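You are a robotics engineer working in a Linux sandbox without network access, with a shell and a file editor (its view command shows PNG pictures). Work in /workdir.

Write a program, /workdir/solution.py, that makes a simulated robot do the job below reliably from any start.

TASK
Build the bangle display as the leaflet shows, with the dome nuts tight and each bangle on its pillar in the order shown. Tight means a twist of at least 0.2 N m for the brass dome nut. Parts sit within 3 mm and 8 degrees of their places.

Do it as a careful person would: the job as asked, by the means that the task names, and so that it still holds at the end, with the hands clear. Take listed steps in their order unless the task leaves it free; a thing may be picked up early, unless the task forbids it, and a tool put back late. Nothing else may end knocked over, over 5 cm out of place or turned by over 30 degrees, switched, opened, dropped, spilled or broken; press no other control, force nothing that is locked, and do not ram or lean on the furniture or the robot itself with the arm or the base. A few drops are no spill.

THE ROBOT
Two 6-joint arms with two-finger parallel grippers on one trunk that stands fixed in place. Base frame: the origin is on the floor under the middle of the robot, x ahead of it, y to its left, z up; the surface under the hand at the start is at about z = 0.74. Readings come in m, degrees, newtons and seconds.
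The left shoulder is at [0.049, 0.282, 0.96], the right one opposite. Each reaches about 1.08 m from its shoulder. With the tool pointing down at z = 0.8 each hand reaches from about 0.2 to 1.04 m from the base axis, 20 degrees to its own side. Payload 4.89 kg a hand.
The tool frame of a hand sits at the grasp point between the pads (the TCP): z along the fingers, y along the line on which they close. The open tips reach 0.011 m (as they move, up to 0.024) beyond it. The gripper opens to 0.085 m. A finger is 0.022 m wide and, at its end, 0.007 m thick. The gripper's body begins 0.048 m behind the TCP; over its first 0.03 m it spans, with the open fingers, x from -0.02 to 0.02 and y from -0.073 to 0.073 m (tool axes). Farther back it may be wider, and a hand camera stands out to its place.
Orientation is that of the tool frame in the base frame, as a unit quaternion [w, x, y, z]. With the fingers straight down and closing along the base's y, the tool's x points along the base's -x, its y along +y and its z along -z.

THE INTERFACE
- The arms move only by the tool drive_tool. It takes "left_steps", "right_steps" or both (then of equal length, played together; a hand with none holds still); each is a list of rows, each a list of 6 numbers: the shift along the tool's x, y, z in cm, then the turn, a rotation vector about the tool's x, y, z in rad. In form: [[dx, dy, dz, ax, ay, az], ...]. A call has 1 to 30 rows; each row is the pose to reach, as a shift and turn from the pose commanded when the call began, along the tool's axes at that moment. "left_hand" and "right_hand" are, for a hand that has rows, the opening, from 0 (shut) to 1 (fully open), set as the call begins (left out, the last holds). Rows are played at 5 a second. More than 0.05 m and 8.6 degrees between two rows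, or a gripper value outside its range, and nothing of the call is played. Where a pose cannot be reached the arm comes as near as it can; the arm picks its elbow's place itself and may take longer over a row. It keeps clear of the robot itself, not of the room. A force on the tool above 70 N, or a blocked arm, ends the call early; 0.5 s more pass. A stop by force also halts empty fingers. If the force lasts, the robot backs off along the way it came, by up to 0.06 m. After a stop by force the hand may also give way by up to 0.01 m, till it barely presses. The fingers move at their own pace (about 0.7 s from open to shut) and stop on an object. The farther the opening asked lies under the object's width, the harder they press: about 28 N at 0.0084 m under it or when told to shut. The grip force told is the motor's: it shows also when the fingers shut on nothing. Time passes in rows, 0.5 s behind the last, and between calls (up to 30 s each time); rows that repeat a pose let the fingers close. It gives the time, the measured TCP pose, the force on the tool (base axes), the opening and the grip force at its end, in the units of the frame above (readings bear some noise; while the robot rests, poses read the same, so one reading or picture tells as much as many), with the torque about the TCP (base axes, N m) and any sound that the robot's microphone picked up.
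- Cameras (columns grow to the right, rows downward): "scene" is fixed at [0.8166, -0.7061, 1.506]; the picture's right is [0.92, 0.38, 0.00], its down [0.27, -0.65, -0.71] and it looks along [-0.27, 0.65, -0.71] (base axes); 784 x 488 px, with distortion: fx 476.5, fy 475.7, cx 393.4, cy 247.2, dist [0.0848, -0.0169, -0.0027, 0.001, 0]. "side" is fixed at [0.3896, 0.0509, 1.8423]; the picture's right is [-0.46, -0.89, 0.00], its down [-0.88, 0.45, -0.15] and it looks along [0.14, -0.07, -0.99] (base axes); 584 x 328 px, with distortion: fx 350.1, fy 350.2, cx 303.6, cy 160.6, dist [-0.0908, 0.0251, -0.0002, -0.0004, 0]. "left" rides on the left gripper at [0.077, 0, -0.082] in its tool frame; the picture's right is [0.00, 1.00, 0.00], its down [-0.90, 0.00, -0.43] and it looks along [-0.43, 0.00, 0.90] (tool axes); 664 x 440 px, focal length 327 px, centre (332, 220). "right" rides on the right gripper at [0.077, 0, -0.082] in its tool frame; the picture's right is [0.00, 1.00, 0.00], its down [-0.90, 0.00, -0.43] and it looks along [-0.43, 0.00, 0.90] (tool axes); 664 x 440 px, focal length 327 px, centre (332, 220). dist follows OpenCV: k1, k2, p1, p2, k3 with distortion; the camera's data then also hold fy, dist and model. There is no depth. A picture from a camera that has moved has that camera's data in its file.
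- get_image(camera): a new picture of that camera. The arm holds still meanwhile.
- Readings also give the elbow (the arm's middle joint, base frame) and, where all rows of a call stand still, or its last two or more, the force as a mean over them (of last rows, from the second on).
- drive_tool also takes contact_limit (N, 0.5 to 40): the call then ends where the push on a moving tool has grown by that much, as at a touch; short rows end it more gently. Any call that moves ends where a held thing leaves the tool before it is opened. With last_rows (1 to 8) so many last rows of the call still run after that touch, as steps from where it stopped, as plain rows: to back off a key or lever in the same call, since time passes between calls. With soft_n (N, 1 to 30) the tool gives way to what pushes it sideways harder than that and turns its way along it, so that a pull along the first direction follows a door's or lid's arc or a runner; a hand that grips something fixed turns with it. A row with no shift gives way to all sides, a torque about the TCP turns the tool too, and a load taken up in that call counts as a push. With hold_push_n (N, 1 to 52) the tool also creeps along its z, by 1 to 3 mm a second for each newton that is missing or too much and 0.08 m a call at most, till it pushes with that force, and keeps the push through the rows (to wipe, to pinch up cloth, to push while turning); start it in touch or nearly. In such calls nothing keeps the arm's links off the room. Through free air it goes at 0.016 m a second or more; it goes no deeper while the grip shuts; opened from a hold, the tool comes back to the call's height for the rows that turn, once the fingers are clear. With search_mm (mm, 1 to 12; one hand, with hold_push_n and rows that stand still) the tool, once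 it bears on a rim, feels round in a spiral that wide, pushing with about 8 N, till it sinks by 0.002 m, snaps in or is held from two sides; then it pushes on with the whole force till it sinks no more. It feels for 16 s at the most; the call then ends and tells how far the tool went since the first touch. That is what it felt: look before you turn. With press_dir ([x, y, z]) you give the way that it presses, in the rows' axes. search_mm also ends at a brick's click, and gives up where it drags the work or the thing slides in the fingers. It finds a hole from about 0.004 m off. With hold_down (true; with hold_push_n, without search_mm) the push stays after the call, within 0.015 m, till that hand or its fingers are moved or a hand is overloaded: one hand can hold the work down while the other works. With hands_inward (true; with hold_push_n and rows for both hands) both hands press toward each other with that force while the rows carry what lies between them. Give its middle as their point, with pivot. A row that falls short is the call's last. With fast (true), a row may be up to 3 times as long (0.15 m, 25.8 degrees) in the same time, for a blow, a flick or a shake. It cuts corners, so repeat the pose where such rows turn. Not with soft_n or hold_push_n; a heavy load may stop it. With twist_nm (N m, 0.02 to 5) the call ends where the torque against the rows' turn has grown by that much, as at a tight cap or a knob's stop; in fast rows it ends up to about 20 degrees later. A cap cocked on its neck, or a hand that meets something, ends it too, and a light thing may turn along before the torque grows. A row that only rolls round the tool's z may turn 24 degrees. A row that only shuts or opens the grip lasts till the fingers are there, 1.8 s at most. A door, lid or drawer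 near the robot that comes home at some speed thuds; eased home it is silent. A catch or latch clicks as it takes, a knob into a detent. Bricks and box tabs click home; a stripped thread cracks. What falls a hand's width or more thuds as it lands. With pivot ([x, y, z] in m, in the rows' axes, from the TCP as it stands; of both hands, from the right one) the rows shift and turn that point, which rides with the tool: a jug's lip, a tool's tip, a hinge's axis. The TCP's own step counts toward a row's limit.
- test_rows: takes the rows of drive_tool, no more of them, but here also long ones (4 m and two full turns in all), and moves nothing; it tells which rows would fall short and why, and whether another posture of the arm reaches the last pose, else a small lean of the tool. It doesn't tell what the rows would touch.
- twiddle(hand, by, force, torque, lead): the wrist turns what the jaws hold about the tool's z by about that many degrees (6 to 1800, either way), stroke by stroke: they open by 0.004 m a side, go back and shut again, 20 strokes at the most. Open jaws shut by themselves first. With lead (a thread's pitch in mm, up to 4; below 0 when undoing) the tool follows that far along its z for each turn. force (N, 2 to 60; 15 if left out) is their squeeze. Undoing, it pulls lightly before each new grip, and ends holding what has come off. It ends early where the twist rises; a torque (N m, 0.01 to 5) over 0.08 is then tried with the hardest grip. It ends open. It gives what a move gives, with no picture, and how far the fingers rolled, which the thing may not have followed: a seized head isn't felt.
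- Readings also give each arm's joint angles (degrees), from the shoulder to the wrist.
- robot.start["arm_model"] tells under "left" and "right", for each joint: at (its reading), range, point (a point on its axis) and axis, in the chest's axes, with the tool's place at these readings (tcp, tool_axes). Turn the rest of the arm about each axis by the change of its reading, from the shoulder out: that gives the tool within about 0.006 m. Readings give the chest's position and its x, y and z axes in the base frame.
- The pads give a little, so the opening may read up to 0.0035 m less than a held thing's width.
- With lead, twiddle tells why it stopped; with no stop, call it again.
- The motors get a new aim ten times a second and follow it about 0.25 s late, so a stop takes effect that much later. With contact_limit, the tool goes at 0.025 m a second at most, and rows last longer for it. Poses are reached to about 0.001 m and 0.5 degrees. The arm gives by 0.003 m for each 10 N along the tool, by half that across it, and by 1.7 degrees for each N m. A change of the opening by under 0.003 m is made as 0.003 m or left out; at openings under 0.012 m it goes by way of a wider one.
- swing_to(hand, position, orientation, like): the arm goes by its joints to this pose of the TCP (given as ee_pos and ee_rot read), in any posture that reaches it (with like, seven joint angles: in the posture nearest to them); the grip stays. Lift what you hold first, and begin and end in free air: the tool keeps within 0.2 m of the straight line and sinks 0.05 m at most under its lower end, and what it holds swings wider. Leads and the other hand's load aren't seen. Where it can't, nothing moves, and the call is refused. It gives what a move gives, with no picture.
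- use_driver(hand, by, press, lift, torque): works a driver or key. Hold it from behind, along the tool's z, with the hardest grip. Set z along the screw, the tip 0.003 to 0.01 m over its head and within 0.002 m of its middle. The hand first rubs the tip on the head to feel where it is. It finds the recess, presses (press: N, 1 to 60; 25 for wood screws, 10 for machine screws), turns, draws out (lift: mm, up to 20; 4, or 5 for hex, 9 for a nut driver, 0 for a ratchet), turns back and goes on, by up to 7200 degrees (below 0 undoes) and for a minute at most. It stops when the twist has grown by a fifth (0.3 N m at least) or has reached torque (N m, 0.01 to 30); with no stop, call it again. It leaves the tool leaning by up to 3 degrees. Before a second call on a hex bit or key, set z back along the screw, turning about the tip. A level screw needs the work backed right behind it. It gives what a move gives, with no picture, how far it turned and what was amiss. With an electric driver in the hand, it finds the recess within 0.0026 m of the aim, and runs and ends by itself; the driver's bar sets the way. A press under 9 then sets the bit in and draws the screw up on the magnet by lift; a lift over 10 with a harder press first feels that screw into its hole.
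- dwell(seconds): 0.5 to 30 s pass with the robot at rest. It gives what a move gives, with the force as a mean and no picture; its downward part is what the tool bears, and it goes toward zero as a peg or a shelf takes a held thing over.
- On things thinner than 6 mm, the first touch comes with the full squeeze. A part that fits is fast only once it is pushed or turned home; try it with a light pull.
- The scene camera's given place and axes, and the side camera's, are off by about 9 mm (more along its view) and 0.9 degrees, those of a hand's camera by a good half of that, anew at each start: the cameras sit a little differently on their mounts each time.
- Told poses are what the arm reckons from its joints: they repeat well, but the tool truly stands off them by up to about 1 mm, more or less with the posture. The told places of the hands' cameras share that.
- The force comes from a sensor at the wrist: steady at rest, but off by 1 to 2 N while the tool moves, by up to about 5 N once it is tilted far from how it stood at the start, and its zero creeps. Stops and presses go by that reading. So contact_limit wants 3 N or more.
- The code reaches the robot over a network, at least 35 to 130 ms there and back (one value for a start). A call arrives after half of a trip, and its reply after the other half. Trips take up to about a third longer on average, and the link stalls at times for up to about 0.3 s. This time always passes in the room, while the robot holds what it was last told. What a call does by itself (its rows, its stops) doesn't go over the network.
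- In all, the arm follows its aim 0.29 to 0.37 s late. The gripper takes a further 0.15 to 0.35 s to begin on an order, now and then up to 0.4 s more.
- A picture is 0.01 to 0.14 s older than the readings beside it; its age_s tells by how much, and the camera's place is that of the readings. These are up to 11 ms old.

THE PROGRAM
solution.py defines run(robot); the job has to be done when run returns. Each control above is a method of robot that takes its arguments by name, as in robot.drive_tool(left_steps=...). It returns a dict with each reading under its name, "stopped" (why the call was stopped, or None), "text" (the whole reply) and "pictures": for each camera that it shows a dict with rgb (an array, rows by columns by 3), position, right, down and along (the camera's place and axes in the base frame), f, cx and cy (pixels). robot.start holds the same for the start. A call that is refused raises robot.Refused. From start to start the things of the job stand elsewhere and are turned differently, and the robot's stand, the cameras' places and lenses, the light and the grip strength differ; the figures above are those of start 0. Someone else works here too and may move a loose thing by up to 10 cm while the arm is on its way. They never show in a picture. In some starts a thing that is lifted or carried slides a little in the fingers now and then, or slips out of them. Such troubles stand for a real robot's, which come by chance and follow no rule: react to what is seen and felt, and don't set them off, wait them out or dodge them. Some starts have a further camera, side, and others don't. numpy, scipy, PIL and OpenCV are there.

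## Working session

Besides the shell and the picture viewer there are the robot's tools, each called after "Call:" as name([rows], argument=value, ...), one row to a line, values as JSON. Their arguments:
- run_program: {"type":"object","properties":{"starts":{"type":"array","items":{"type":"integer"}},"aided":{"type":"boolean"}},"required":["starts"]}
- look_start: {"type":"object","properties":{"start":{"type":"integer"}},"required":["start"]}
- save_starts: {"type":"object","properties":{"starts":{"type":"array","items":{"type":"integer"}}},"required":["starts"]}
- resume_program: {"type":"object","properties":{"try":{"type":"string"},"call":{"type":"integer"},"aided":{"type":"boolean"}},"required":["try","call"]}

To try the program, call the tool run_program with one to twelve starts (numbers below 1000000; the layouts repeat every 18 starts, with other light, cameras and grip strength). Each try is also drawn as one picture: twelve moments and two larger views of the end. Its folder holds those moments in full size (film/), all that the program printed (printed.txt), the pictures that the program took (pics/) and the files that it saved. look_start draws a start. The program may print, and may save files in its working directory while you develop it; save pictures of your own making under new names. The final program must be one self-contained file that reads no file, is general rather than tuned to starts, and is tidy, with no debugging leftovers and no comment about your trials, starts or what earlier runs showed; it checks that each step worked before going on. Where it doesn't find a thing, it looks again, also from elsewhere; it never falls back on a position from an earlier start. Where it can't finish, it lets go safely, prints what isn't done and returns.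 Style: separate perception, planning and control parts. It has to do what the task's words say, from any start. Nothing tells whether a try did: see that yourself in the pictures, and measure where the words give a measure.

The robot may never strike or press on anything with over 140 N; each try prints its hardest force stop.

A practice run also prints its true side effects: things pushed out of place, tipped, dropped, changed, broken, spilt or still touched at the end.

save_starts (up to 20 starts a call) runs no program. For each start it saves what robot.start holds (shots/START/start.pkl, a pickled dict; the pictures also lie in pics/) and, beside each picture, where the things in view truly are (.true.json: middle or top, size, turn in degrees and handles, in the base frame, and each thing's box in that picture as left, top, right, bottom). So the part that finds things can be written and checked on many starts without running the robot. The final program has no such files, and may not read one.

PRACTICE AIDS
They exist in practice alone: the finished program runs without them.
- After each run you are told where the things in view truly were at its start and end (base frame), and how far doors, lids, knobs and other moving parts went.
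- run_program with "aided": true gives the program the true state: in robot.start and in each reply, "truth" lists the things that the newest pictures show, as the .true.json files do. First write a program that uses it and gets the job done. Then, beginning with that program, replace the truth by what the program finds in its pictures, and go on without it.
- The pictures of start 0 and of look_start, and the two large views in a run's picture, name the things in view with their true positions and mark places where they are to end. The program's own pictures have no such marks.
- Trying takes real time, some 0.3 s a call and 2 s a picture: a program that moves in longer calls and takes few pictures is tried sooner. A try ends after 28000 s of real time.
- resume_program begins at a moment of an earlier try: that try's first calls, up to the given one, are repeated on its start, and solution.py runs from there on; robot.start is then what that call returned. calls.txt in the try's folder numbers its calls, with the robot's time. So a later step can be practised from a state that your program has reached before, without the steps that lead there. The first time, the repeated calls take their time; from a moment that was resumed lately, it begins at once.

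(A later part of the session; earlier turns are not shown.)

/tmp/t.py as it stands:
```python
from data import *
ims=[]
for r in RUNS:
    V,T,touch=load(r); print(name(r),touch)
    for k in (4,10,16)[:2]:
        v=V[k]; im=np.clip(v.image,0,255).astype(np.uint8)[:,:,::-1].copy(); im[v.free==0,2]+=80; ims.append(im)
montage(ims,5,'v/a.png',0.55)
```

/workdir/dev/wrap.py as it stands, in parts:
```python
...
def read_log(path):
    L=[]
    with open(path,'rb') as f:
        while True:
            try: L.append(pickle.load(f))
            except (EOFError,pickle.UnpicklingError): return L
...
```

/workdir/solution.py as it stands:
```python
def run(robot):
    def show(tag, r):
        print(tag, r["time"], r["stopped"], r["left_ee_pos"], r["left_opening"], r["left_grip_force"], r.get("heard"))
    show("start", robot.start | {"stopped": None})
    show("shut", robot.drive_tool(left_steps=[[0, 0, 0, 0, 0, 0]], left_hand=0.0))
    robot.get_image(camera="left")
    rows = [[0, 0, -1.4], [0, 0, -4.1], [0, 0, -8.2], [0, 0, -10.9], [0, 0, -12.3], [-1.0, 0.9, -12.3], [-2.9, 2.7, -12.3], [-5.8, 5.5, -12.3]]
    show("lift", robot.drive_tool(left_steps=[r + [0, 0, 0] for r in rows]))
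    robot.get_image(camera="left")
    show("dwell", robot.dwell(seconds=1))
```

```bash
cd /workdir; cat src/g_arm.py src/h_job.py
```

```text
# =====================================================================================
# Control: one arm
# =====================================================================================

class Trouble(Exception):
    """A step did not go as planned."""


class Arm:
    """pose and frame are where the tool is measured to be; aim is the pose that it was told.
    They differ by a fraction of a millimetre that comes out anew with each move."""

    def __init__(self, robot, side):
        self.robot, self.side = robot, side
        self.eye = Eye()
        self.held = self.in_hand = self.taken_at = None
        self.note(robot.start)
        self.aim = self.pose

    def note(self, reply):
        def reading(name):
            return reply[f"{self.side}_{name}"]

        told = shift(*reading("ee_pos"))
        told[:3, :3] = Rotation.from_quat(np.roll(reading("ee_rot"), -1)).as_matrix()
        joints = reading("joint angles")
        self.frame = self.eye.datum @ told
        self.pose = tool_pose(self.frame, (joints[6] - joints[0]) * SIDES[self.side])
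        self.opening = reading("opening")
        self.force = np.array(reading("ft_force"))
        self.twist = reading("ft_torque")[2]

    def move_datum(self, offset):
        self.eye.datum = shift(*offset) @ self.eye.datum
        self.frame = shift(*offset) @ self.frame
        self.pose, self.aim = (pose + np.r_[offset, 0, 0, 0] for pose in (self.pose, self.aim))

    def drive(self, rows, **options):
        """One call of the robot. Keeps track of the aim and gives the reason of a stop, if any."""
        steps = inverse(tool_frame(self.aim)) @ [tool_frame(row) for row in rows]
        options[f"{self.side}_steps"] = [
            np.r_[step[:3, 3] * 100, Rotation.from_matrix(step[:3, :3]).as_rotvec()].tolist() for step in steps]
        reply = self.robot.drive_tool(**options)
        self.note(reply)
        before, self.aim = self.aim, np.array(rows[-1])
        way = self.aim - before
        if reply["stopped"] and "contact_limit" in options and way[:3].any():
            self.aim = before + way * ((self.pose - before)[:3] @ way[:3]) / (way[:3] @ way[:3])
        if row_count(self.pose, self.aim, 0.0025, 1.5) > 1 or (reply["stopped"] and "contact_limit" not in options):
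            self.aim = self.pose
        elif np.linalg.norm(way[:3]) > 0.02:
            self.aim = self.aim + 0.3 * (self.pose - self.aim)
        return reply["stopped"]

    def play(self, rows, opening=None, **options):
        """Drives through poses. Tells whether a touch or twist that was asked for ended them."""
        if opening is not None:
            options[f"{self.side}_hand"] = float(np.clip(opening / FULL_OPENING, 0, 1))
        for first in range(0, len(rows), 30):
            stopped = self.drive(rows[first:first + 30], **options)
            if self.held:
                self.check_load(stopped)
            if stopped and "asked" in stopped:
                return True
            if stopped:
                raise Trouble(stopped)
        return False

    def check_load(self, stopped):
        if "left the tool" in (stopped or "") or self.opening < HOLDS[self.held.shape].width - 0.005:
            part, self.held = self.held, None
            part.frame, part.lost = self.frame @ self.in_hand, True
            raise Trouble(f"the {part.name} slipped out of the fingers")

    def go(self, *corners, opening=None):
        for _ in range(3):
            rows = glide(self.side, self.aim, corners)
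            self.play(rows, opening)
            if row_count(self.pose, rows[-1], 0.0025, 1.5) < 1:
                return
            corners = corners[-1:]
        raise Trouble(f"the {self.side} arm fell short")

    def creep(self, pose, limit=5.0, step=0.004):
        """Goes straight toward a pose until something is touched. Tells whether it was."""
        count = min(int(row_count(self.aim, pose, step, 2.0)) + 1, 30)
        rows = [leaned(self.side, row) for row in np.linspace(self.aim, pose, count + 1)[1:]]
        return self.play(rows, contact_limit=limit)

    def roll(self, pose, step, **options):
        return self.play(np.linspace(self.aim, pose, int(abs(pose[3] - self.aim[3]) / step) + 2)[1:], **options)

    def centre(self, point, target):
        """Brings a point of the tool's frame over a target, by small hops until one lands well."""
        for gain in (1.0, 0.3, 0.3, 0.3, 0.3, 0.3, 0.3):
            miss = target - moved(self.frame, point)
            if np.hypot(miss[0], miss[1]) < 0.00033 and abs(miss[2]) < 0.001:
                break
            aim = self.aim + gain * np.r_[miss, 0, 0, 0]
            self.play([raised(aim, 0.004), raised(aim, 0.002), aim])

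    def rise(self, height):
        self.go(raised(self.aim, height))

    def set_fingers(self, opening):
        self.play([self.aim], opening)

    def rest(self, seconds=0.5):
        self.note(self.robot.dwell(seconds=seconds))

    def look(self):
        return View(self.robot.get_image(camera=self.side)["pictures"][self.side], self.eye, self.opening)

    def points(self, opening=None):
        """The hand and its load as points in the tool's frame."""
        points = hand_points(max(self.opening, opening or 0))
        return np.vstack([points, moved(self.in_hand, self.held.cloud[::3])]) if self.held else points

    def load_frame(self):
        return self.frame @ self.in_hand


# =====================================================================================
# Control: the steps of the job
# =====================================================================================

SYMMETRY = {BANGLE: 360.0, SIGN: 180.0}
NUT_RISE = 0.007                # over its pillar, where the thread begins
HOVER = 0.025
# Where to try, along and across the pads, when a part lands on the rim of its seat.
NUDGES = 0.001 * np.array([(0, 0), (0, 0), (1, 0), (-1, 0), (0, 1), (0, -1), (2, 0), (-2, 0),
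                           (1.3, 1.3), (-1.3, -1.3), (1.3, -1.3), (-1.3, 1.3), (3, 0), (-3, 0)])


def parking(side):
    return np.array([0.42, 0.58 * SIDES[side], 1.08, 0, 0, 0])


class Job:
    def __init__(self, robot):
        self.arms = {side: Arm(robot, side) for side in SIDES}
        self.scene = Scene()

    # ---- moving about

    def travel(self, arm, goal, opening=None):
        """Takes the hand over all that is in the way. An empty hand keeps higher than the posts."""
        blocks = blocks_of(self.scene.things(but=arm.held))
        if row_count(arm.aim * [1, 1, 0, 1, 1, 1], goal * [1, 1, 0, 1, 1, 1], 0.03, 45) < 1:
            margin, lowest = 0.004, 0.0
        else:
            margin, lowest = (0.02, TABLE_HEIGHT + 0.08) if arm.held else (0.03, TABLE_HEIGHT + 0.19)
        arm.go(*route(arm.side, arm.aim, goal, arm.points(opening), blocks, margin, lowest), opening=opening)

    def park(self, arm):
        if np.linalg.norm(arm.pose[:3] - parking(arm.side)[:3]) > 0.02:
            self.travel(arm, parking(arm.side))

    def other(self, arm):
        return next(other for other in self.arms.values() if other is not arm)

    def use(self, side):
        """An arm, with the other one out of its way."""
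        self.park(self.other(self.arms[side]))
        return self.arms[side]

    def nearer_arm(self, spot):
        return self.use("left" if spot[1] > 0 else "right")

    def view_of(self, arm, spot, yaw=0.0, height=0.42):
        self.travel(arm, viewpoint(arm.side, spot, yaw, height), FULL_OPENING)
        return arm.look()

    def persist(self, step, *arguments, tries=3):
        """Tries a step until it works, freeing the hands after each failure."""
        for _ in range(tries - 1):
            try:
                return step(*arguments)
            except Trouble as trouble:
                print(f"Trying again: {trouble}.")
                self.free_hands()
        return step(*arguments)

    def free_hands(self):
        for arm in self.arms.values():
            if arm.held:
                self.put_back(arm)
            elif arm.pose[2] < TABLE_HEIGHT + 0.2:
                arm.set_fingers(arm.opening + 0.005)
                arm.rise(0.05)

    # ---- getting to know the table

    def locate_base(self):
        for spot in ((0.62, 0.1), (0.62, -0.15), (0.8, -0.1), (0.8, 0.15), (0.5, 0.3), (0.5, -0.3)):
            frame = find_base([self.view_of(self.nearer_arm(spot), spot)])
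            if frame is not None:
                self.scene.base = self.scene.base or Thing(BASE, frame)
                self.scene.base.lost = False
                self.scene.move_base(frame)
                return
        raise Trouble("the base is not to be seen")

    def feel_height(self, arm):
        """Touches the board with shut fingers to set the arm's datum. Gives the views on the way."""
        spot = moved(self.scene.base.frame, [-0.135 * SIDES[arm.side], 0.025, BOARD_TOP + fingertip(0.0)])
        touch = leaned(arm.side, [*spot, 0, 0, 0])
        self.travel(arm, raised(touch, 0.19), opening=0.0)
        views = [arm.look()]
        arm.go(raised(touch, 0.1))
        if arm.creep(raised(touch, 0.014), step=0.005):
            raise Trouble("something is in the way over the board")
        views.append(arm.look())
        if not arm.creep(raised(touch, -0.012), limit=4.0, step=0.002):
            raise Trouble("the board was not felt")
        arm.rest()
        lowest = moved(arm.frame, finger_sections(0.0))[..., 2].min() + 0.0003 * max(arm.force[2], 0)
        arm.move_datum([0, 0, TABLE_HEIGHT + BOARD_TOP - lowest])
        arm.go(raised(touch, 0.19))
        return views

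    def prepare(self, arm):
        """Looks over the arm's half of the table and calibrates its camera on the base."""
        side, middle = SIDES[arm.side], self.scene.base.frame[:2, 3]
        views = [self.view_of(arm, middle + offset)
                 for offset in ((-0.07, 0.24 * side), (0.17, 0.24 * side), (0.17, 0.04 * side))]
        views += [self.view_of(arm, middle, yaw * side, 0.34) for yaw in (90, 0, -90, -150)]
        views += self.feel_height(arm)
        fit = calibrate(arm.eye, views, self.scene.base.frame)
        if fit.support < 0.8:
            raise Trouble(f"the {arm.side} camera could not be calibrated")
        offset = self.scene.base.frame[:3, 3] - fit.frame[:3, 3]
        if arm.side == "left":
            self.scene.move_base(fit.frame)
        elif np.linalg.norm(offset) < 0.006:
            arm.move_datum(offset)
        else:
            raise Trouble("the hands do not see the base in the same place")
        return [view.afresh() for view in views]

    def look_around(self):
        """Views of the whole table from the sides."""
        middle = self.scene.base.frame[:2, 3]
        return [self.view_of(self.use(side), middle + [x, y * sign], yaw * sign)
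                for side, sign in SIDES.items()
                for x, y, yaw in ((-0.15, 0.1, 70), (-0.12, 0.38, 70), (0.15, 0.35, 50), (0.2, 0.05, -50))]

    def survey(self):
        self.scene = Scene()
        self.locate_base()
        views = [view for side in SIDES for view in self.prepare(self.use(side))]
        if not self.scene.take_stock(views) and not self.scene.take_stock(views + self.look_around()):
            raise Trouble("not all parts are to be seen")

    # ---- taking a part

    def search(self, part):
        """Looks for a lost part from several sides, farther and farther off."""
        spot = part.frame[:2, 3]
        arm = self.nearer_arm(spot)
        views = [self.view_of(arm, spot, 0, 0.36)]
        for yaw, reach in ((80, 0.15), (-80, 0.3)):
            views.append(self.view_of(arm, spot, yaw, 0.36))
            if self.scene.follow(part, views, reach):
                return
        raise Trouble(f"the {part.name} is not to be seen")

    def plan(self, part, goal, clutter=()):
        poses = {side: arm.pose for side, arm in self.arms.items()}
        grasp = plan_grasp(part, goal, self.scene.things(but=part), clutter, poses)
        if grasp is None:
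            raise Trouble(f"there is no way to take the {part.name} to its place")
        return grasp

    def approach(self, part, goal):
        """Brings a hand over the part as it is seen from there. Gives the grasp."""
        if part.lost:
            self.search(part)
        grasp = self.plan(part, goal)
        for leeway in (25, 60, 360, 360):
            arm = self.use(grasp.side)
            self.travel(arm, raised(grasp.pick, LOOK_RISE), HOLDS[part.shape].opening)
            view = arm.look()
            if not self.scene.follow(part, [view], 0.03):
                part.lost = True
                break
            before, grasp = grasp, self.plan(part, goal, self.scene.clutter(view, part.frame))
            if grasp.side == arm.side and row_count(before.pick, grasp.pick, 0.015, leeway) < 1:
                self.travel(arm, raised(grasp.pick, LOOK_RISE))
                return grasp
        raise Trouble(f"the {part.name} is not where it was")

    def take(self, part, goal):
        """Grips a part so that it can be brought to its goal. Gives the grasp."""
        grasp = self.approach(part, goal)
        arm, hold = self.arms[grasp.side], HOLDS[part.shape]
        if arm.creep(grasp.pick):
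            raise Trouble(f"the fingers met something on the way to the {part.name}")
        fit = seek_standing(part.shape, [arm.look()], part.frame)
        if fit.support < 0.45 or apart(fit.frame, part.frame) > 0.007:
            raise Trouble(f"the {part.name} is not between the fingers")
        if apart(fit.frame, part.frame) > 0.0007:
            arm.play([arm.aim + np.r_[fit.frame[:3, 3] - part.frame[:3, 3], 0, 0, 0]])
        part.frame = fit.frame
        arm.set_fingers(max(hold.width - 0.009, 0))
        if abs(arm.opening - hold.width) > 0.003:
            arm.set_fingers(hold.opening)
            raise Trouble(f"the fingers did not close well on the {part.name}")
        arm.held, arm.in_hand, arm.taken_at = part, grasp.in_hand, (arm.frame, arm.pose[3], part.frame)
        return grasp

    def let_go(self, arm):
        part, arm.held = arm.held, None
        part.frame = arm.frame @ arm.in_hand
        arm.set_fingers(HOLDS[part.shape].opening)
        arm.rise(LOOK_RISE)

    def put_back(self, arm):
        """Sets the held part down where it was taken."""
        part, (tool, yaw, home) = arm.held, arm.taken_at
        pose = tool_pose(aligned(tool, arm.in_hand, home, None), yaw)
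        try:
            self.travel(arm, raised(pose, 0.04))
            arm.creep(raised(pose, -0.004), step=0.001)
        except Trouble as trouble:
            print(f"While putting the {part.name} back: {trouble}.")
        if arm.held:
            self.let_go(arm)
        part.lost = True

    # ---- putting a part on the base

    def sight_load(self, arm):
        """Measures the held part in a new picture. Gives the rest of that picture."""
        part, view = arm.held, arm.look()
        part.frame = view.tool @ arm.in_hand
        within = [other for other in self.scene.under(part.frame) if other.top > part.top]
        fit = fit_in_hand(part.shape, without(view, within), arm.in_hand, [0, 0, HOLDS[part.shape].height])
        if fit.support < 0.55:
            raise Trouble(f"the {part.name} is not to be made out in the hand")
        arm.in_hand = fit.frame
        if part.shape is BANGLE:
            arm.in_hand = arm.in_hand @ turn(z=clasp_turn([view], view.tool @ arm.in_hand, 16))
        part.frame = view.tool @ arm.in_hand
        return without(view, [part])

    def sight_seat(self, arm, seat):
        """Measures the held part and the base in one picture. Gives the pose that seats the part."""
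        part, hold = arm.held, HOLDS[arm.held.shape]
        if not self.scene.follow_base([self.sight_load(arm)]):
            self.scene.base.lost = True
            raise Trouble("the base is not in its place")
        goal = self.scene.base.frame @ seat
        frame = aligned(arm.frame, arm.in_hand, goal, SYMMETRY.get(part.shape))
        if clearance(moved(frame, hand_points(hold.opening)), blocks_beside(self.scene.things(but=part), goal)) < 0.001:
            raise Trouble(f"the {part.name} has slid too far in the fingers")
        return tool_pose(frame, arm.pose[3])

    def line_up(self, arm, seat):
        """Brings the held part upright just over its seat; a post stays beside its black hole."""
        shape = arm.held.shape
        for _ in range(5):
            hover = raised(self.sight_seat(arm, seat), HOLDS[shape].entry + 0.005)
            hover[:3] += 0.013 * arm.frame[:3, 1] * (shape is POST)
            if row_count(arm.pose, hover, 0.003, 1.5) < 1:
                return
            if row_count(arm.pose, np.r_[hover[:2], arm.pose[2], hover[3:]], 0.015, 4.0) > 1:
                arm.go(raised(arm.aim, max(hover[2] + 0.015 - arm.aim[2], 0)), raised(hover, 0.015))
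            elif arm.creep(hover):
                arm.rise(0.01)
        raise Trouble(f"the {arm.held.name} could not be lined up")

    def lower(self, arm, seat):
        """Lowers the held part onto its seat, trying all round if it lands on the rim."""
        part, hold = arm.held, HOLDS[arm.held.shape]
        for nudge in NUDGES:
            self.line_up(arm, seat)
            target = (self.scene.base.frame @ seat)[:3, 3]
            arm.centre(arm.in_hand[:3, 3], target + arm.frame[:3, :2] @ nudge + [0, 0, hold.entry + 0.003])
            arm.creep(raised(arm.aim, -hold.entry - 0.007), step=0.001)
            self.sight_load(arm)
            gap = part.frame[2, 3] - target[2]
            if gap < hold.slack:
                return
            arm.rise(max(hold.entry + 0.005 - gap, 0.005))
        raise Trouble(f"the {part.name} does not go onto its seat")

    def check_seat(self, part, seat, view):
        fit = self.scene.seat_fit(part, seat, [view])
        if fit.support < 0.45:
            part.lost = True
            raise Trouble(f"the {part.name} is not on its seat")

    def mount(self, part, seat):
        """Takes a loose part to a seat on the base."""
        if self.scene.base.lost:
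            self.locate_base()
        release = release_frame(part.shape, seat)
        grasp = self.take(part, self.scene.base.frame @ release)
        arm = self.arms[grasp.side]
        self.travel(arm, raised(grasp.place, HOLDS[part.shape].entry + HOVER))
        self.lower(arm, release)
        self.let_go(arm)
        self.check_seat(part, seat, arm.look())
        part.seat, part.frame = seat, self.scene.base.frame @ seat

    # ---- tightening a nut

    def steady_base(self, arm, nut):
        """Presses the board down with one hand, so that it doesn't turn with the nut."""
        pose = plan_steadying(arm.side, self.scene.base.frame, nut.frame, self.scene.things())
        if pose is None:
            raise Trouble("there is no room to steady the base")
        self.travel(arm, raised(pose, 0.03), opening=0.0)
        arm.creep(raised(pose, -0.006), limit=4.0, step=0.002)
        if abs(arm.pose[2] - pose[2]) > 0.008:
            raise Trouble("the fingers did not come down on the board")
        down = (arm.frame[:3, :3].T @ [0, 0, -1]).tolist()
        arm.play([arm.aim] * 8, hold_push_n=16, hold_down=True, press_dir=down)
        if arm.force[2] < 8:
            raise Trouble("the board is not held down")

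    def grip_pose(self, arm, nut, winding):
        frame = nut.frame @ grip_frame(NUT, 0, 0)
        return np.r_[frame[:3, 3], stretch(arm.side, frame)[1] + winding, 0, 0]

    def stroke(self, arm, nut):
        """Winds the nut down by one turn of the wrist. Tells whether it began to bear."""
        start = self.grip_pose(arm, nut, 160)
        arm.roll(start, 23)
        arm.set_fingers(HOLDS[NUT].width - 0.008)
        sink = min(NUT_PITCH * 320 / 360, nut.seat[2, 3] - BOARD_TOP - PILLAR_HEIGHT)
        bears = arm.roll(raised(self.grip_pose(arm, nut, -160), -sink), 23, twist_nm=0.12)
        fall = shift(z=-sink * (start[3] - arm.pose[3]) / 320)
        nut.seat, nut.frame = fall @ nut.seat, fall @ nut.frame
        arm.set_fingers(HOLDS[NUT].opening - 0.004)
        return bears

    def final_twist(self, arm, nut):
        """Turns the nut on slowly with the hardest grip. Gives the greatest twist that it held."""
        arm.roll(self.grip_pose(arm, nut, 60), 23)
        arm.rest()
        unloaded, twists = arm.twist, []
        arm.set_fingers(0.0)
        while len(twists) < 16 and max(twists, default=0) < TIGHT + 0.09:
            arm.roll(arm.aim - [0, 0, 0, 3, 0, 0], 1.6)
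            twists.append(arm.twist - unloaded)
        arm.set_fingers(HOLDS[NUT].opening - 0.004)
        return max(twists)

    def tighten(self, nut):
        arm = self.arms[winding_side(self.scene.base.frame, nut.frame)]
        helper = self.other(arm)
        self.park(arm)
        self.steady_base(helper, nut)
        self.travel(arm, raised(self.grip_pose(arm, nut, 160), 0.04), HOLDS[NUT].opening)
        fit = seek_standing(NUT, [arm.look()], nut.frame)
        if fit.support < 0.5:
            raise Trouble("a dome nut is not on its stud")
        nut.frame = fit.frame
        if arm.creep(self.grip_pose(arm, nut, 160)):
            raise Trouble("the fingers met something on the way to a dome nut")
        for _ in range(12):
            if self.stroke(arm, nut) and self.final_twist(arm, nut) > TIGHT + 0.04:
                break
        else:
            raise Trouble("a dome nut does not get tight")
        nut.seat[2, 3] = BOARD_TOP + PILLAR_HEIGHT
        arm.rise(LOOK_RISE)
        self.park(arm)
        helper.rise(0.04)

    # ---- the leaflet's steps

    def add(self, shape, seat, colour=None):
        """Mounts the leftmost loose part of a kind, as the seats are filled from left to right."""
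        part = max(self.scene.loose(shape, colour), key=lambda part: part.frame[1, 3])
        self.persist(self.mount, part, seat, tries=8)

    def tighten_on(self, stud):
        on_stud = self.scene.under(self.scene.base.frame @ shift(*stud))
        self.persist(self.tighten, next(part for part in on_stud if part.shape is NUT))

    def steps(self):
        """The job as a list of (words, function, arguments), in the leaflet's order."""
        places = list(zip(("left", "middle", "right"), STUDS))
        steps = [("find the parts", self.persist, [self.survey])]
        steps += [(f"set the {place} pillar", self.add, [PILLAR, standing(*stud, BOARD_TOP)])
                  for place, stud in places]
        steps += [(f"set the {place} dome nut", self.add, [NUT, standing(*stud, BOARD_TOP + PILLAR_HEIGHT + NUT_RISE)])
                  for place, stud in places]
        steps += [(f"tighten the {place} dome nut", self.tighten_on, [stud]) for place, stud in places]
        steps += [(f"put on the {colour} bangle", self.add,
                   [BANGLE, standing(*stud, BOARD_TOP + level * BANGLE_HEIGHT, CLASP_YAWS[level]), colour])
                  for level, colours in enumerate(LAYERS) for stud, colour in zip(STUDS, colours)]
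        steps += [(f"set the {place} post", self.add, [POST, standing(*hole, BOARD_TOP - SPIGOT)])
                  for place, hole in zip(("left", "right"), POST_HOLES)]
        sign_seat = standing(0, POST_HOLES[0][1], BOARD_TOP + POST_LENGTH - 2 * SPIGOT)
        return steps + [("set the header sign", self.add, [SIGN, sign_seat])]

    def withdraw(self):
        self.free_hands()
        for arm in sorted(self.arms.values(), key=lambda arm: -arm.pose[2]):
            self.park(arm)


def run(robot):
    job = Job(robot)
    steps = job.steps()
    try:
        while steps:
            _, function, arguments = steps[0]
            function(*arguments)
            steps.pop(0)
    except (Trouble, robot.Refused) as trouble:
        print(f"Stopped: {trouble}. Not done: {', '.join(words for words, _, _ in steps)}.")
    try:
        job.withdraw()
    except (Trouble, robot.Refused) as trouble:
        print(f"The hands could not be parked: {trouble}.")
```

```bash
cd /workdir; cat dev/mk.sh dev/wrap.py dev/data.py dev/ed.py dev/slides.py; ls runs; ls runs/017*
```

```text
#!/bin/bash
# usage: mk.sh [past_run upto] : builds a development solution.py
cd /workdir; cat src/?_*.py > solution.py
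A=""; [ -n "$1" ] && A=",'/workdir/runs/$1/log.pkl',$2"
cat >> solution.py <<F


_run = run
def run(robot):
    import sys; sys.path.insert(0,'/workdir/dev'); import wrap
    class Names:
        def __getattr__(s,k):
            try: return globals()['_run' if k=='run' else k]
            except KeyError: raise AttributeError(k)
        def __setattr__(s,k,v): globals()[k]=v
    wrap.main(Names(),robot$A)
F
python3 -m pyflakes solution.py 2>/dev/null | head; python3 -c "import solution"
"""Development wrapper: records all replies, traces the job, and can replay a recorded try."""
import pickle,sys,time,traceback,functools,os
import numpy as np, cv2
np.set_printoptions(precision=2,suppress=True,linewidth=200)
class Done(BaseException): pass
def pack(r):
    r=dict(r); r['pictures']={k:dict(c,rgb=cv2.imencode('.png',np.asarray(c['rgb']))[1]) for k,c in r.get('pictures',{}).items() if k in('left','right')}; return r
def unpack(r):
    r=dict(r); r['pictures']={k:dict(c,rgb=cv2.imdecode(c['rgb'],1)) for k,c in r['pictures'].items()}; return r
def read_log(path):
    L=[]
    with open(path,'rb') as f:
        while True:
            try: L.append(pickle.load(f))
            except (EOFError,pickle.UnpicklingError): return L
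class Proxy:
    def __init__(s,robot=None,past=None,upto=None,out=None,trace=None):
        s.r=robot; s.past=past or []; s.upto=len(s.past)-1 if upto is None else upto; s.n=0; s.t=0; s.truth={}; s.f=out and open(out,'wb'); s.trace=trace
        s.Refused=robot.Refused if robot else type('Refused',(Exception,),{})
        s.start=unpack(s.past[0][2]) if past else robot.start
        s.keep('start',{},s.start)
    def keep(s,name,kw,r):
        if s.f: pickle.dump((name,kw,pack(r)),s.f); s.f.flush()
        s.t=r.get('time',s.t); s.last=r
        if r.get('truth'): s.truth=r['truth']
    def __getattr__(s,name):
        def call(**kw):
            s.n+=1
            if s.n<=s.upto:
                assert s.past[s.n][0]==name,(s.n,name,s.past[s.n][0]); r=unpack(s.past[s.n][2])
            elif s.r is None: raise Done
            else: r=getattr(s.r,name)(**kw)
            s.keep(name,kw,r)
            odd=[f'{k}={v}' for k,v in r.items() if not k.startswith(('stopped','text','time','chest','truth','pictures','left_','right_','left j','right j','taken'))]
            if (r.get('stopped') and 'asked' not in r['stopped']) or odd: s.say('!!',r.get('stopped'),odd)
            return r
        return call
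    def say(s,*a): print(f'{s.n:4d} {s.t:6.1f}',*a,file=s.trace,flush=True)
def pz(p): return np.round(np.r_[p[:3]*1000,p[3:]],1)
def instrument(M,R):
    def fr(F): return np.round(np.r_[F[:3,3]*1000,M.yaw_of(F)],1)
    def after(obj,name,fn,before=None):
        if not hasattr(obj,name): return
        f=getattr(obj,name)
        @functools.wraps(f)
        def g(*a,**k):
            if before: before(*a,**k)
            r=f(*a,**k); fn(r,*a,**k); return r
        setattr(obj,name,g)
    no=lambda *a,**k:None
    quiet=[0]
    def q(d): quiet[0]+=d
    after(M.Scene,'take_stock',lambda r,*a:(q(-1),R.say('stock',r,len(a[0].parts))),lambda *a:q(1))
    after(M.Job,'mount',no,lambda j,p,seat:R.say('=== mount',p.name,fr(seat)))
    after(M.Job,'free_hands',no,lambda j:R.say('!! free',sys.exc_info()[1]))
    after(M.Job,'tighten',no,lambda j,n:R.say('=== tighten',fr(n.seat)))
    after(M.Job,'search',lambda r,j,p,*a:R.say('found',fr(p.frame)),lambda j,p,*a:R.say('!! search',p.name,fr(p.frame)))
    after(M.Job,'plan',lambda g,*a,**k:R.say('plan',g.side,pz(g.pick),pz(g.place),round(g.cost,1),'clutter',len(a[3]) if len(a)>3 else '') if g else R.say('no plan'))
    after(M,'calibrate',lambda f,*a:R.say('cal',round(f.support,2),f.values*[1000,1000,1000,1,1,1,1000,1000,1],'datum',round(a[0].datum[2,3]*1000,1)))
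    after(M,'candidates',lambda c,sh,*a,**k:quiet[0] or R.say('cand',sh.name,[(fr(F)[:2].tolist(),round(float(x),2)) for F,x in c[:3]]))
    def said(f,sh,v,g,*a,**k): quiet[0] or R.say('  fit',sh.name,'sup %.2f/%d'%(f.support,f.seen),'d',np.round((f.frame-g)[:3,3]*1000,1),fr(f.frame))
    after(M,'refine_standing',said)
    after(M,'seek_standing',lambda *a,**k:(q(-1),said(*a,**k)),lambda *a,**k:q(1))
    after(M.Scene,'seat_fit',lambda f,s,p,*a:(q(-1),R.say('  SEAT',p.name,'sup %.2f/%d'%(f.support,f.seen),f.values*[1000,1000,1000,1])),lambda *a:q(1))
    after(M,'fit_in_hand',lambda f,sh,v,e,g:R.say('  inhand','sup %.2f/%d'%(f.support,f.seen),np.round(np.r_[(M.moved(f.frame,g)-M.moved(e,g))*1000,np.degrees(M.Rotation.from_matrix((f.frame@M.inverse(e))[:3,:3]).as_rotvec()[1])],1),'z %.1f'%((v.tool@f.frame)[2,3]*1000)))
    after(M,'clasp_turn',lambda t,*a:quiet[0] or R.say('  clasp',M.wrapped(t)))
    after(M.Arm,'creep',lambda t,a,p,*b,**k:R.say('  creep',t,pz(a.pose-p)[:3],'z',pz(a.pose)[2],'F',a.force))
    after(M.Arm,'centre',lambda t,a,p,q:R.say('  centre',(M.moved(a.frame,p)-q)*1000))
    after(M.Arm,'set_fingers',lambda t,a,w:R.say('  fingers',round(w*1000,1),round(a.opening*1000,1),'F',a.force))
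    after(M.Arm,'roll',lambda t,a,p,*b,**k:R.say('  roll',t,pz(a.pose),'F',a.force,'Tz',a.twist))
    after(M.Arm,'rest',lambda t,a,*b:R.say('  rest F',a.force,'Tz',a.twist))
    after(M.Job,'steady_base',lambda t,j,a,n:R.say('steady',a.side,pz(a.pose),a.force))
    after(M.Job,'final_twist',lambda t,*a:R.say('twist',t))
def main(M,robot,past=None,upto=None):
    t0=time.process_time()
    R=Proxy(robot,past and read_log(past),upto,'log.pkl',open('trace.txt','w')); instrument(M,R)
    try: M.run(R)
    except Exception: traceback.print_exc(limit=-3,file=sys.stdout); traceback.print_exc(file=R.trace)
    print('calls',R.n,'t',R.t,'cpu',round(time.process_time()-t0))
def replay(M,run,upto=None,trace=None):
    R=Proxy(None,read_log(run+'/log.pkl'),upto,None,trace or sys.stdout); instrument(M,R)
    try: M.run(R)
    except Done: pass
    return R
import glob,pickle,sys,os
sys.path.insert(0,'/workdir/dev')
from montage import montage
src=''.join(open(f).read() for f in sorted(glob.glob('/workdir/src/?_*.py')))
open('/workdir/dev/main.py','w').write(src)
from main import *
np.set_printoptions(precision=3,suppress=True,linewidth=170)
RUNS=sorted(glob.glob('/workdir/runs/01[23]_start*'),key=lambda s:int(s.split('start')[1]))
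def load(run):
    L=pickle.load(open(run+'/log.pkl','rb')); eyes={'left':Eye(),'right':Eye()}; V=[]; T={}; touch={}
    for e in L:
        if 'touch' in e: touch[e['side']]=e['touch'][2]+0.0003*max(e['F'][2],0)-fingertip(0)-BOARD_TOP; continue
        e['pic']['rgb']=cv2.imdecode(e['pic']['rgb'],1)
        v=View(e['pic'],eyes[e['side']],e['w']); v.side=e['side']; v.rgb=e['pic']['rgb']; V.append(v)
        for t in e['truth']: T[(t['name'],tuple(t['centre']))]=t
    return V,list(T.values()),touch
def name(r): return r.split('start')[1]
def loadc(run):
    L=pickle.load(open(run+'/log.pkl','rb')); C=pickle.load(open('/workdir/dev/cal.pkl','rb')); eyes={'left':Eye(),'right':Eye()}; V=[]; T={}
    for s in eyes: eyes[s].mount=C[name(run),s][0]
    for e in L:
        if 'touch' in e: continue
        e['pic']['rgb']=cv2.imdecode(e['pic']['rgb'],1)
        v=View(e['pic'],eyes[e['side']],e['w']); v.side=e['side']; v.rgb=e['pic']['rgb']; V.append(v)
        for t in e['truth']: T[(t['name'],tuple(t['centre']))]=t
    return V,list(T.values()),C[name(run),'left'][1]
def draw(v,items,S=1):
    im=cv2.resize(np.clip(v.image,0,255).astype(np.uint8)[:,:,::-1],None,fx=S,fy=S,interpolation=cv2.INTER_CUBIC)
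    for sh,F in items:
        P,_=outline(sh,v,inverse(v.camera)@F)
        for p in v.project(moved(F,P)):
            if abs(p).max()<3000: cv2.circle(im,(int((p[0]+.5)*S),int((p[1]+.5)*S)),1 if S>1 else 0,(0,0,255),-1)
    return im
import geo
def old(f,w):
    e=Eye(); e.mount=pickle.load(open('/workdir/dev/cal.pkl','rb'))['0','left'][0]; return View(geo.load('/workdir/runs/'+f+'_left.png'),e,w)
import wrap,io,main as MAIN
def spy(run,names,upto=None,trace=None):
    """Replays a try and collects (call, name, args, result) of the named functions."""
    import importlib; M=importlib.reload(MAIN); got=[]; box={}
    for nm in names:
        obj,at=(M,nm) if '.' not in nm else (getattr(M,nm.split('.')[0]),nm.split('.')[1])
        def g(*a,_f=getattr(obj,at),_n=nm,**k):
            r=_f(*a,**k); got.append((box['R'].n,_n,a,r)); return r
        setattr(obj,at,g)
    R=box['R']=wrap.Proxy(None,wrap.read_log(f'/workdir/runs/{run}/log.pkl'),upto,None,trace or io.StringIO()); wrap.instrument(M,R)
    try: M.run(R)
    except wrap.Done: pass
    return got,M,R
def drawm(v,items,S=1):
    im=draw(v,items,S); m=cv2.resize(v.free,None,fx=S,fy=S,interpolation=cv2.INTER_NEAREST)==0; im[m]=im[m]*0.6+np.array([40,40,0]); return im

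def freeze(v): return dict(pic=dict(v.picture,rgb=cv2.imencode('.png',np.asarray(v.picture['rgb']))[1]),mount=v.eye.mount,datum=v.eye.datum,w=v.opening)
def thaw(d):
    e=Eye(); e.mount,e.datum=d['mount'],d['datum']; return View(dict(d['pic'],rgb=cv2.imdecode(d['pic']['rgb'],1)),e,d['w'])
def tap(run,hooks,upto=None,trace=None,own=True):
    """Replays a try with the code that it ran; hooks[name](R,args,result)."""
    import types; M=types.ModuleType('m'); sys.modules['m']=M; box={}
    code=open(f'/workdir/runs/{run}/solution.py').read().split('\n_run = run')[0] if own else src
    exec(compile(code,'m','exec'),M.__dict__)
    for nm,h in hooks.items():
        obj,at=(M,nm) if '.' not in nm else (getattr(M,nm.split('.')[0]),nm.split('.')[1])
        def g(*a,_f=getattr(obj,at),_h=h,**k):
            r=_f(*a,**k); _h(box['R'],a,r); return r
        setattr(obj,at,g)
    R=box['R']=wrap.Proxy(None,wrap.read_log(f'/workdir/runs/{run}/log.pkl'),upto,None,trace or io.StringIO())
    try: M.run(R)
    except wrap.Done: pass
    return M,R
SH={s.name:s for s in (BASE,PILLAR,NUT,BANGLE,POST,SIGN)}
def sub(p,*pairs):
    p='/workdir/'+p; s=open(p).read()
    for a,b in pairs:
        assert s.count(a)==1,(p,a,s.count(a)); s=s.replace(a,b)
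    open(p,'w').write(s)
import re,sys,glob
import numpy as np
for f in sorted(glob.glob(f'/workdir/runs/{sys.argv[1]}*/trace.txt')):
    cur=''; k=0; out=[]
    for l in open(f):
        if '=== mount' in l: cur=re.search(r'mount (.*?) \[',l)[1]; k+=1; j=0
        if 'inhand' in l:
            j+=1
            v=np.array(re.search(r'\[(.*)\]',l)[1].split(),float)
            if np.abs(v[:3]).max()>2.6 or abs(v[-1])>2: out.append(f'  {l.split()[0]} #{k} {cur} look{j} {l.split()[4]} {v}')
    print(f.split('/')[-2]); print('\n'.join(out))
002_start0
003_start0
004_start0
005_start0
006_start0
007_start0
008_start0
009_start0
010_start0
011_start0
012_start0
012_start10
012_start6
013_start19
013_start20
013_start21
013_start22
013_start23
013_start25
013_start26
013_start27
013_start30
013_start31
013_start34
013_start35
014_start0
014_start3
014_start7
015_start0
016_start0
016_start3
016_start7
016_start8
017_start1
017_start10
017_start11
017_start12
017_start13
017_start2
017_start3
017_start4
017_start5
017_start6
017_start8
017_start9
018_start13
runs/017_start1:
calls.txt
film
film.png
log.pkl
pics
printed.txt
solution.py
trace.txt

runs/017_start10:
calls.txt
film
film.png
log.pkl
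pics
printed.txt
solution.py
trace.txt

runs/017_start11:
calls.txt
film
film.png
log.pkl
pics
printed.txt
solution.py
trace.txt

runs/017_start12:
calls.txt
film
film.png
log.pkl
pics
printed.txt
solution.py
trace.txt

runs/017_start13:
calls.txt
film
film.png
log.pkl
pics
printed.txt
solution.py
trace.txt

runs/017_start2:
calls.txt
film
film.png
log.pkl
pics
printed.txt
solution.py
trace.txt

runs/017_start3:
calls.txt
film
film.png
log.pkl
pics
printed.txt
solution.py
trace.txt

runs/017_start4:
calls.txt
film
film.png
log.pkl
pics
printed.txt
solution.py
trace.txt

runs/017_start5:
calls.txt
film
film.png
log.pkl
pics
printed.txt
solution.py
trace.txt

runs/017_start6:
calls.txt
film
film.png
log.pkl
pics
printed.txt
solution.py
trace.txt

runs/017_start8:
calls.txt
film
film.png
log.pkl
pics
printed.txt
solution.py
trace.txt

runs/017_start9:
calls.txt
film
film.png
log.pkl
pics
printed.txt
solution.py
trace.txt
```

```bash
cd /workdir; cat src/?_*.py > solution.py; python3 -m pyflakes solution.py; for r in 017_start5 017_start1 017_start4 017_start10; do echo $r; grep -E "SEAT bangle|SEAT .* bangle" runs/$r/trace.txt; done; cat dev/t.py | head -60
```

```text
017_start5
 317  708.3   SEAT black bangle sup 0.85/66 [-0.6   0.43 -0.84  0.  ]
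 337  751.8   SEAT brown bangle sup 0.88/65 [-1.28 -0.75 -0.21  0.  ]
 359  792.3   SEAT blue bangle sup 0.84/69 [-0.24  0.6  -0.42  0.  ]
 380  835.7   SEAT tan bangle sup 0.85/71 [ 0.08  0.18 -0.18  0.  ]
 403  884.7   SEAT pink bangle sup 0.92/74 [-1.16 -0.3   0.11  0.  ]
 425  925.4   SEAT green bangle sup 0.75/77 [-0.27 -1.17 -0.71  0.  ]
 441  958.4   SEAT red bangle sup 0.73/94 [0.13 0.4  0.01 0.  ]
 463 1000.9   SEAT silver bangle sup 0.69/90 [-0.91 -0.1   0.47  0.  ]
 485 1043.1   SEAT purple bangle sup 0.92/92 [-0.41 -0.23  0.2   0.  ]
017_start1
 358  769.9   SEAT black bangle sup 0.87/62 [-0.47  1.3  -0.5   0.  ]
 377  812.3   SEAT brown bangle sup 0.87/63 [-1.38  0.9  -0.27  0.  ]
 396  854.0   SEAT blue bangle sup 0.96/67 [ 0.12  0.4  -0.32  0.  ]
 419  904.2   SEAT tan bangle sup 0.79/75 [-0.06  0.71 -0.23  0.  ]
 436  942.7   SEAT pink bangle sup 0.79/53 [-2.35 -2.04 -0.05  0.  ]
 458  985.7   SEAT green bangle sup 0.92/71 [-0.4   1.22 -0.66  0.  ]
 477 1027.6   SEAT red bangle sup 0.99/73 [-0.61 -0.56 -0.58  0.  ]
 519 1110.0   SEAT silver bangle sup 0.81/62 [-1.57  1.69 -0.97  0.  ]
 538 1149.3   SEAT purple bangle sup 0.88/74 [ 0.65 -0.31  0.26  0.  ]
017_start4
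 332  721.8   SEAT black bangle sup 0.92/62 [-1.09  1.45 -0.6   0.  ]
 349  759.7   SEAT brown bangle sup 0.98/62 [ 0.88 -1.64 -0.33  0.  ]
 369  804.8   SEAT blue bangle sup 0.98/64 [ 0.4  -0.23 -0.22  0.  ]
 389  848.8   SEAT tan bangle sup 0.92/74 [-0.53 -0.52  0.41  0.  ]
 407  890.0   SEAT pink bangle sup 0.87/68 [-0.75  0.5  -0.36  0.  ]
 424  929.7   SEAT green bangle sup 0.86/72 [-1.39  0.12 -0.4   0.  ]
 444  972.3   SEAT red bangle sup 0.99/69 [ 1.35  1.42 -0.34  0.  ]
 460 1003.6   SEAT silver bangle sup 0.74/65 [ 1.4   2.33 -0.66  0.  ]
 477 1042.6   SEAT purple bangle sup 0.88/76 [-0.72 -1.26  0.3   0.  ]
017_start10
 350  774.1   SEAT black bangle sup 0.84/55 [-0.75  0.57 -0.33  0.  ]
 367  812.3   SEAT brown bangle sup 0.98/62 [ 1.2  -0.71 -0.56  0.  ]
 386  853.3   SEAT blue bangle sup 0.98/61 [-0.53 -0.53 -0.15  0.  ]
 409  902.4   SEAT tan bangle sup 0.90/78 [-1.07 -1.41  0.    0.  ]
 431  947.9   SEAT pink bangle sup 0.86/64 [-0.94 -0.3  -0.53  0.  ]
 453  988.8   SEAT green bangle sup 0.88/66 [-0.47  0.09 -0.1   0.  ]
 469 1019.6   SEAT red bangle sup 0.97/66 [ 0.84  1.6  -0.2   0.  ]
 486 1055.2   SEAT silver bangle sup 0.85/59 [-2.11 -1.45 -1.86  0.  ]
 508 1101.5   SEAT purple bangle sup 0.88/65 [-0.84 -0.74  0.21  0.  ]
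from data import *
for run,n in (('017_start13',118),('016_start0',115)):
    L=wrap.read_log(f'/workdir/runs/{run}/log.pkl')
    for k in (n-1,n):
        name,kw,r=L[k]; side='left' if 'left_steps' in kw else 'right'
        print(k,np.round(np.array(kw[side+'_steps'])[:9,:3],1).tolist())
        print('   ',{a[len(side)+1:]:b for a,b in r.items() if a.startswith(side) and 'joint' not in a and 'elbow' not in a},r['time'])
python3.13: No module named pyflakes
```

Call:
run_program(starts=[7])

```text
start 7: the program ran to its end; ended at 1194 s after 565 calls; force stops 0; side effects: none; picture: runs/019_start7/film.png
truly, at the start (base frame, m): oak display base middle [0.624, 0.12, 0.789], turned -89.0 degrees; cream velvet pillar middle [0.492, 0.016, 0.771], turned -180.0 degrees; cream velvet pillar middle [0.726, -0.156, 0.771], turned -97.0 degrees; cream velvet pillar middle [0.804, 0.142, 0.771], turned -177.0 degrees; black display bangle middle [0.852, 0.464, 0.745], turned 79.0 degrees; tan display bangle middle [0.826, -0.268, 0.745], turned 141.0 degrees; red display bangle middle [0.486, 0.291, 0.745], turned -82.0 degrees; brown studded display bangle middle [0.478, -0.216, 0.745], turned -175.0 degrees; pink glitter display bangle middle [0.733, 0.399, 0.745], turned -9.0 degrees; silver glitter display bangle middle [0.582, 0.479, 0.745], turned 55.0 degrees; blue display bangle middle [0.596, 0.344, 0.745], turned -117.0 degrees; green display bangle middle [0.468, 0.405, 0.745], turned 15.0 degrees; purple display bangle middle [0.629, -0.23, 0.745], turned -55.0 degrees; black sign post middle [0.76, 0.049, 0.827], turned -74.0 degrees; black sign post middle [0.775, -0.003, 0.827], turned -74.0 degrees; header sign middle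 [0.726, 0.175, 0.765], turned -86.0 degrees
truly, at the end (base frame, m): oak display base middle [0.621, 0.121, 0.789], turned -90.0 degrees; cream velvet pillar middle [0.604, 0.121, 0.793], turned -180.0 degrees; cream velvet pillar middle [0.606, 0.021, 0.793], turned -97.0 degrees; cream velvet pillar middle [0.604, 0.221, 0.793], turned -177.0 degrees; black display bangle middle [0.604, 0.221, 0.767], turned 157.0 degrees; tan display bangle middle [0.605, 0.221, 0.778], turned -178.0 degrees; red display bangle middle [0.605, 0.22, 0.789], turned -154.0 degrees; brown studded display bangle middle [0.605, 0.121, 0.767], turned 153.0 degrees; pink glitter display bangle middle [0.606, 0.122, 0.778], turned 178.0 degrees; silver glitter display bangle middle [0.606, 0.121, 0.789], turned -157.0 degrees; blue display bangle middle [0.607, 0.021, 0.767], turned 153.0 degrees; green display bangle middle [0.607, 0.021, 0.778], turned -177.0 degrees; purple display bangle middle [0.605, 0.022, 0.789], turned -156.0 degrees; black sign post middle [0.667, 0.171, 0.829], turned -74.0 degrees; black sign post middle [0.667, 0.071, 0.829], turned -74.0 degrees; header sign middle [0.667, 0.122, 0.922], turned -90.0 degrees
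```

View /workdir/runs/019_start7/film.png

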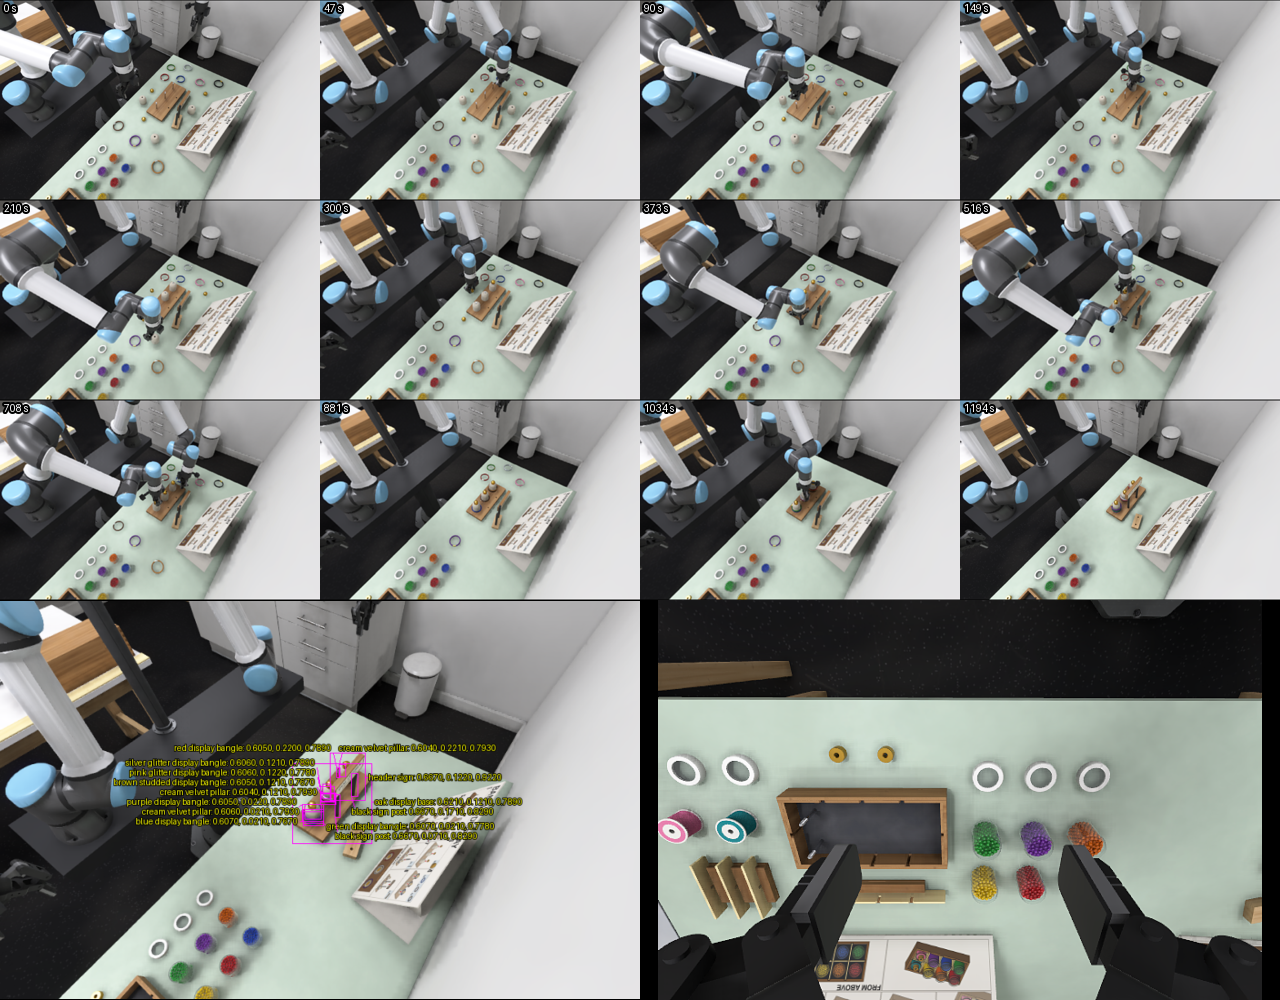

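```bash
cd /workdir; cat runs/019_start7/printed.txt; ls runs/019_start7 runs/019_start7/film; python3 - <<'E'
import sys; sys.path.insert(0,'dev')
import wrap
L=wrap.read_log('runs/017_start5/log.pkl')
print(L[317][2]['truth'])
E
```

```text
runs/019_start7:
calls.txt
film
film.png
pics
printed.txt
solution.py

runs/019_start7/film:
00_0s.png
01_47s.png
02_90s.png
03_149s.png
04_210s.png
05_300s.png
06_373s.png
07_516s.png
08_708s.png
09_881s.png
10_1034s.png
11_1194s.png
[{'name': 'oak display base', 'centre': [0.586, 0.025, 0.789], 'size': [0.31, 0.125, 0.098], 'yaw': -90.0, 'tilt': 0, 'foot_top_z': [0.74, 0.838]}, {'name': 'cream velvet pillar', 'centre': [0.569, 0.126, 0.793], 'size': [0.05, 0.05, 0.062], 'yaw': 127.0, 'tilt': 0, 'foot_top_z': [0.762, 0.824]}, {'name': 'cream velvet pillar', 'centre': [0.569, 0.025, 0.793], 'size': [0.05, 0.05, 0.062], 'yaw': 129.0, 'tilt': 0, 'foot_top_z': [0.762, 0.824]}, {'name': 'cream velvet pillar', 'centre': [0.569, -0.075, 0.793], 'size': [0.05, 0.05, 0.062], 'yaw': -161.0, 'tilt': 0, 'foot_top_z': [0.762, 0.824]}, {'name': 'black display bangle', 'centre': [0.57, 0.126, 0.767], 'size': [0.068, 0.068, 0.011], 'yaw': 155.0, 'tilt': 0, 'foot_top_z': [0.762, 0.773]}, {'name': 'tan display bangle', 'centre': [0.725, -0.372, 0.745], 'size': [0.068, 0.068, 0.011], 'yaw': 178.0, 'tilt': 0, 'foot_top_z': [0.74, 0.751]}, {'name': 'red display bangle', 'centre': [0.473, 0.245, 0.745], 'size': [0.068, 0.068, 0.011], 'yaw': 152.0, 'tilt': 0, 'foot_top_z': [0.74, 0.751]}, {'name': 'brown studded display bangle', 'centre': [0.456, -0.244, 0.745], 'size': [0.068, 0.068, 0.011], 'yaw': -22.0, 'tilt': 0, 'foot_top_z': [0.74, 0.751]}, {'name': 'pink glitter display bangle', 'centre': [0.742, 0.257, 0.745], 'size': [0.068, 0.068, 0.011], 'yaw':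 28.0, 'tilt': 0, 'foot_top_z': [0.74, 0.751]}, {'name': 'silver glitter display bangle', 'centre': [0.663, 0.388, 0.745], 'size': [0.068, 0.068, 0.011], 'yaw': -83.0, 'tilt': 0, 'foot_top_z': [0.74, 0.751]}, {'name': 'blue display bangle', 'centre': [0.603, 0.256, 0.745], 'size': [0.068, 0.068, 0.011], 'yaw': -113.0, 'tilt': 0, 'foot_top_z': [0.74, 0.751]}, {'name': 'green display bangle', 'centre': [0.528, 0.37, 0.745], 'size': [0.068, 0.068, 0.011], 'yaw': -138.0, 'tilt': 0, 'foot_top_z': [0.74, 0.751]}, {'name': 'purple display bangle', 'centre': [0.453, -0.06, 0.745], 'size': [0.068, 0.068, 0.011], 'yaw': 14.0, 'tilt': 0, 'foot_top_z': [0.74, 0.751]}, {'name': 'black sign post', 'centre': [0.745, -0.048, 0.827], 'size': [0.014, 0.014, 0.163], 'yaw': -79.0, 'tilt': 0, 'foot_top_z': [0.746, 0.909]}, {'name': 'black sign post', 'centre': [0.756, -0.101, 0.827], 'size': [0.014, 0.014, 0.163], 'yaw': -79.0, 'tilt': 0, 'foot_top_z': [0.746, 0.909]}, {'name': 'header sign', 'centre': [0.783, 0.076, 0.765], 'size': [0.16, 0.018, 0.05], 'yaw': -73.0, 'tilt': 0, 'foot_top_z': [0.74, 0.79]}]
```

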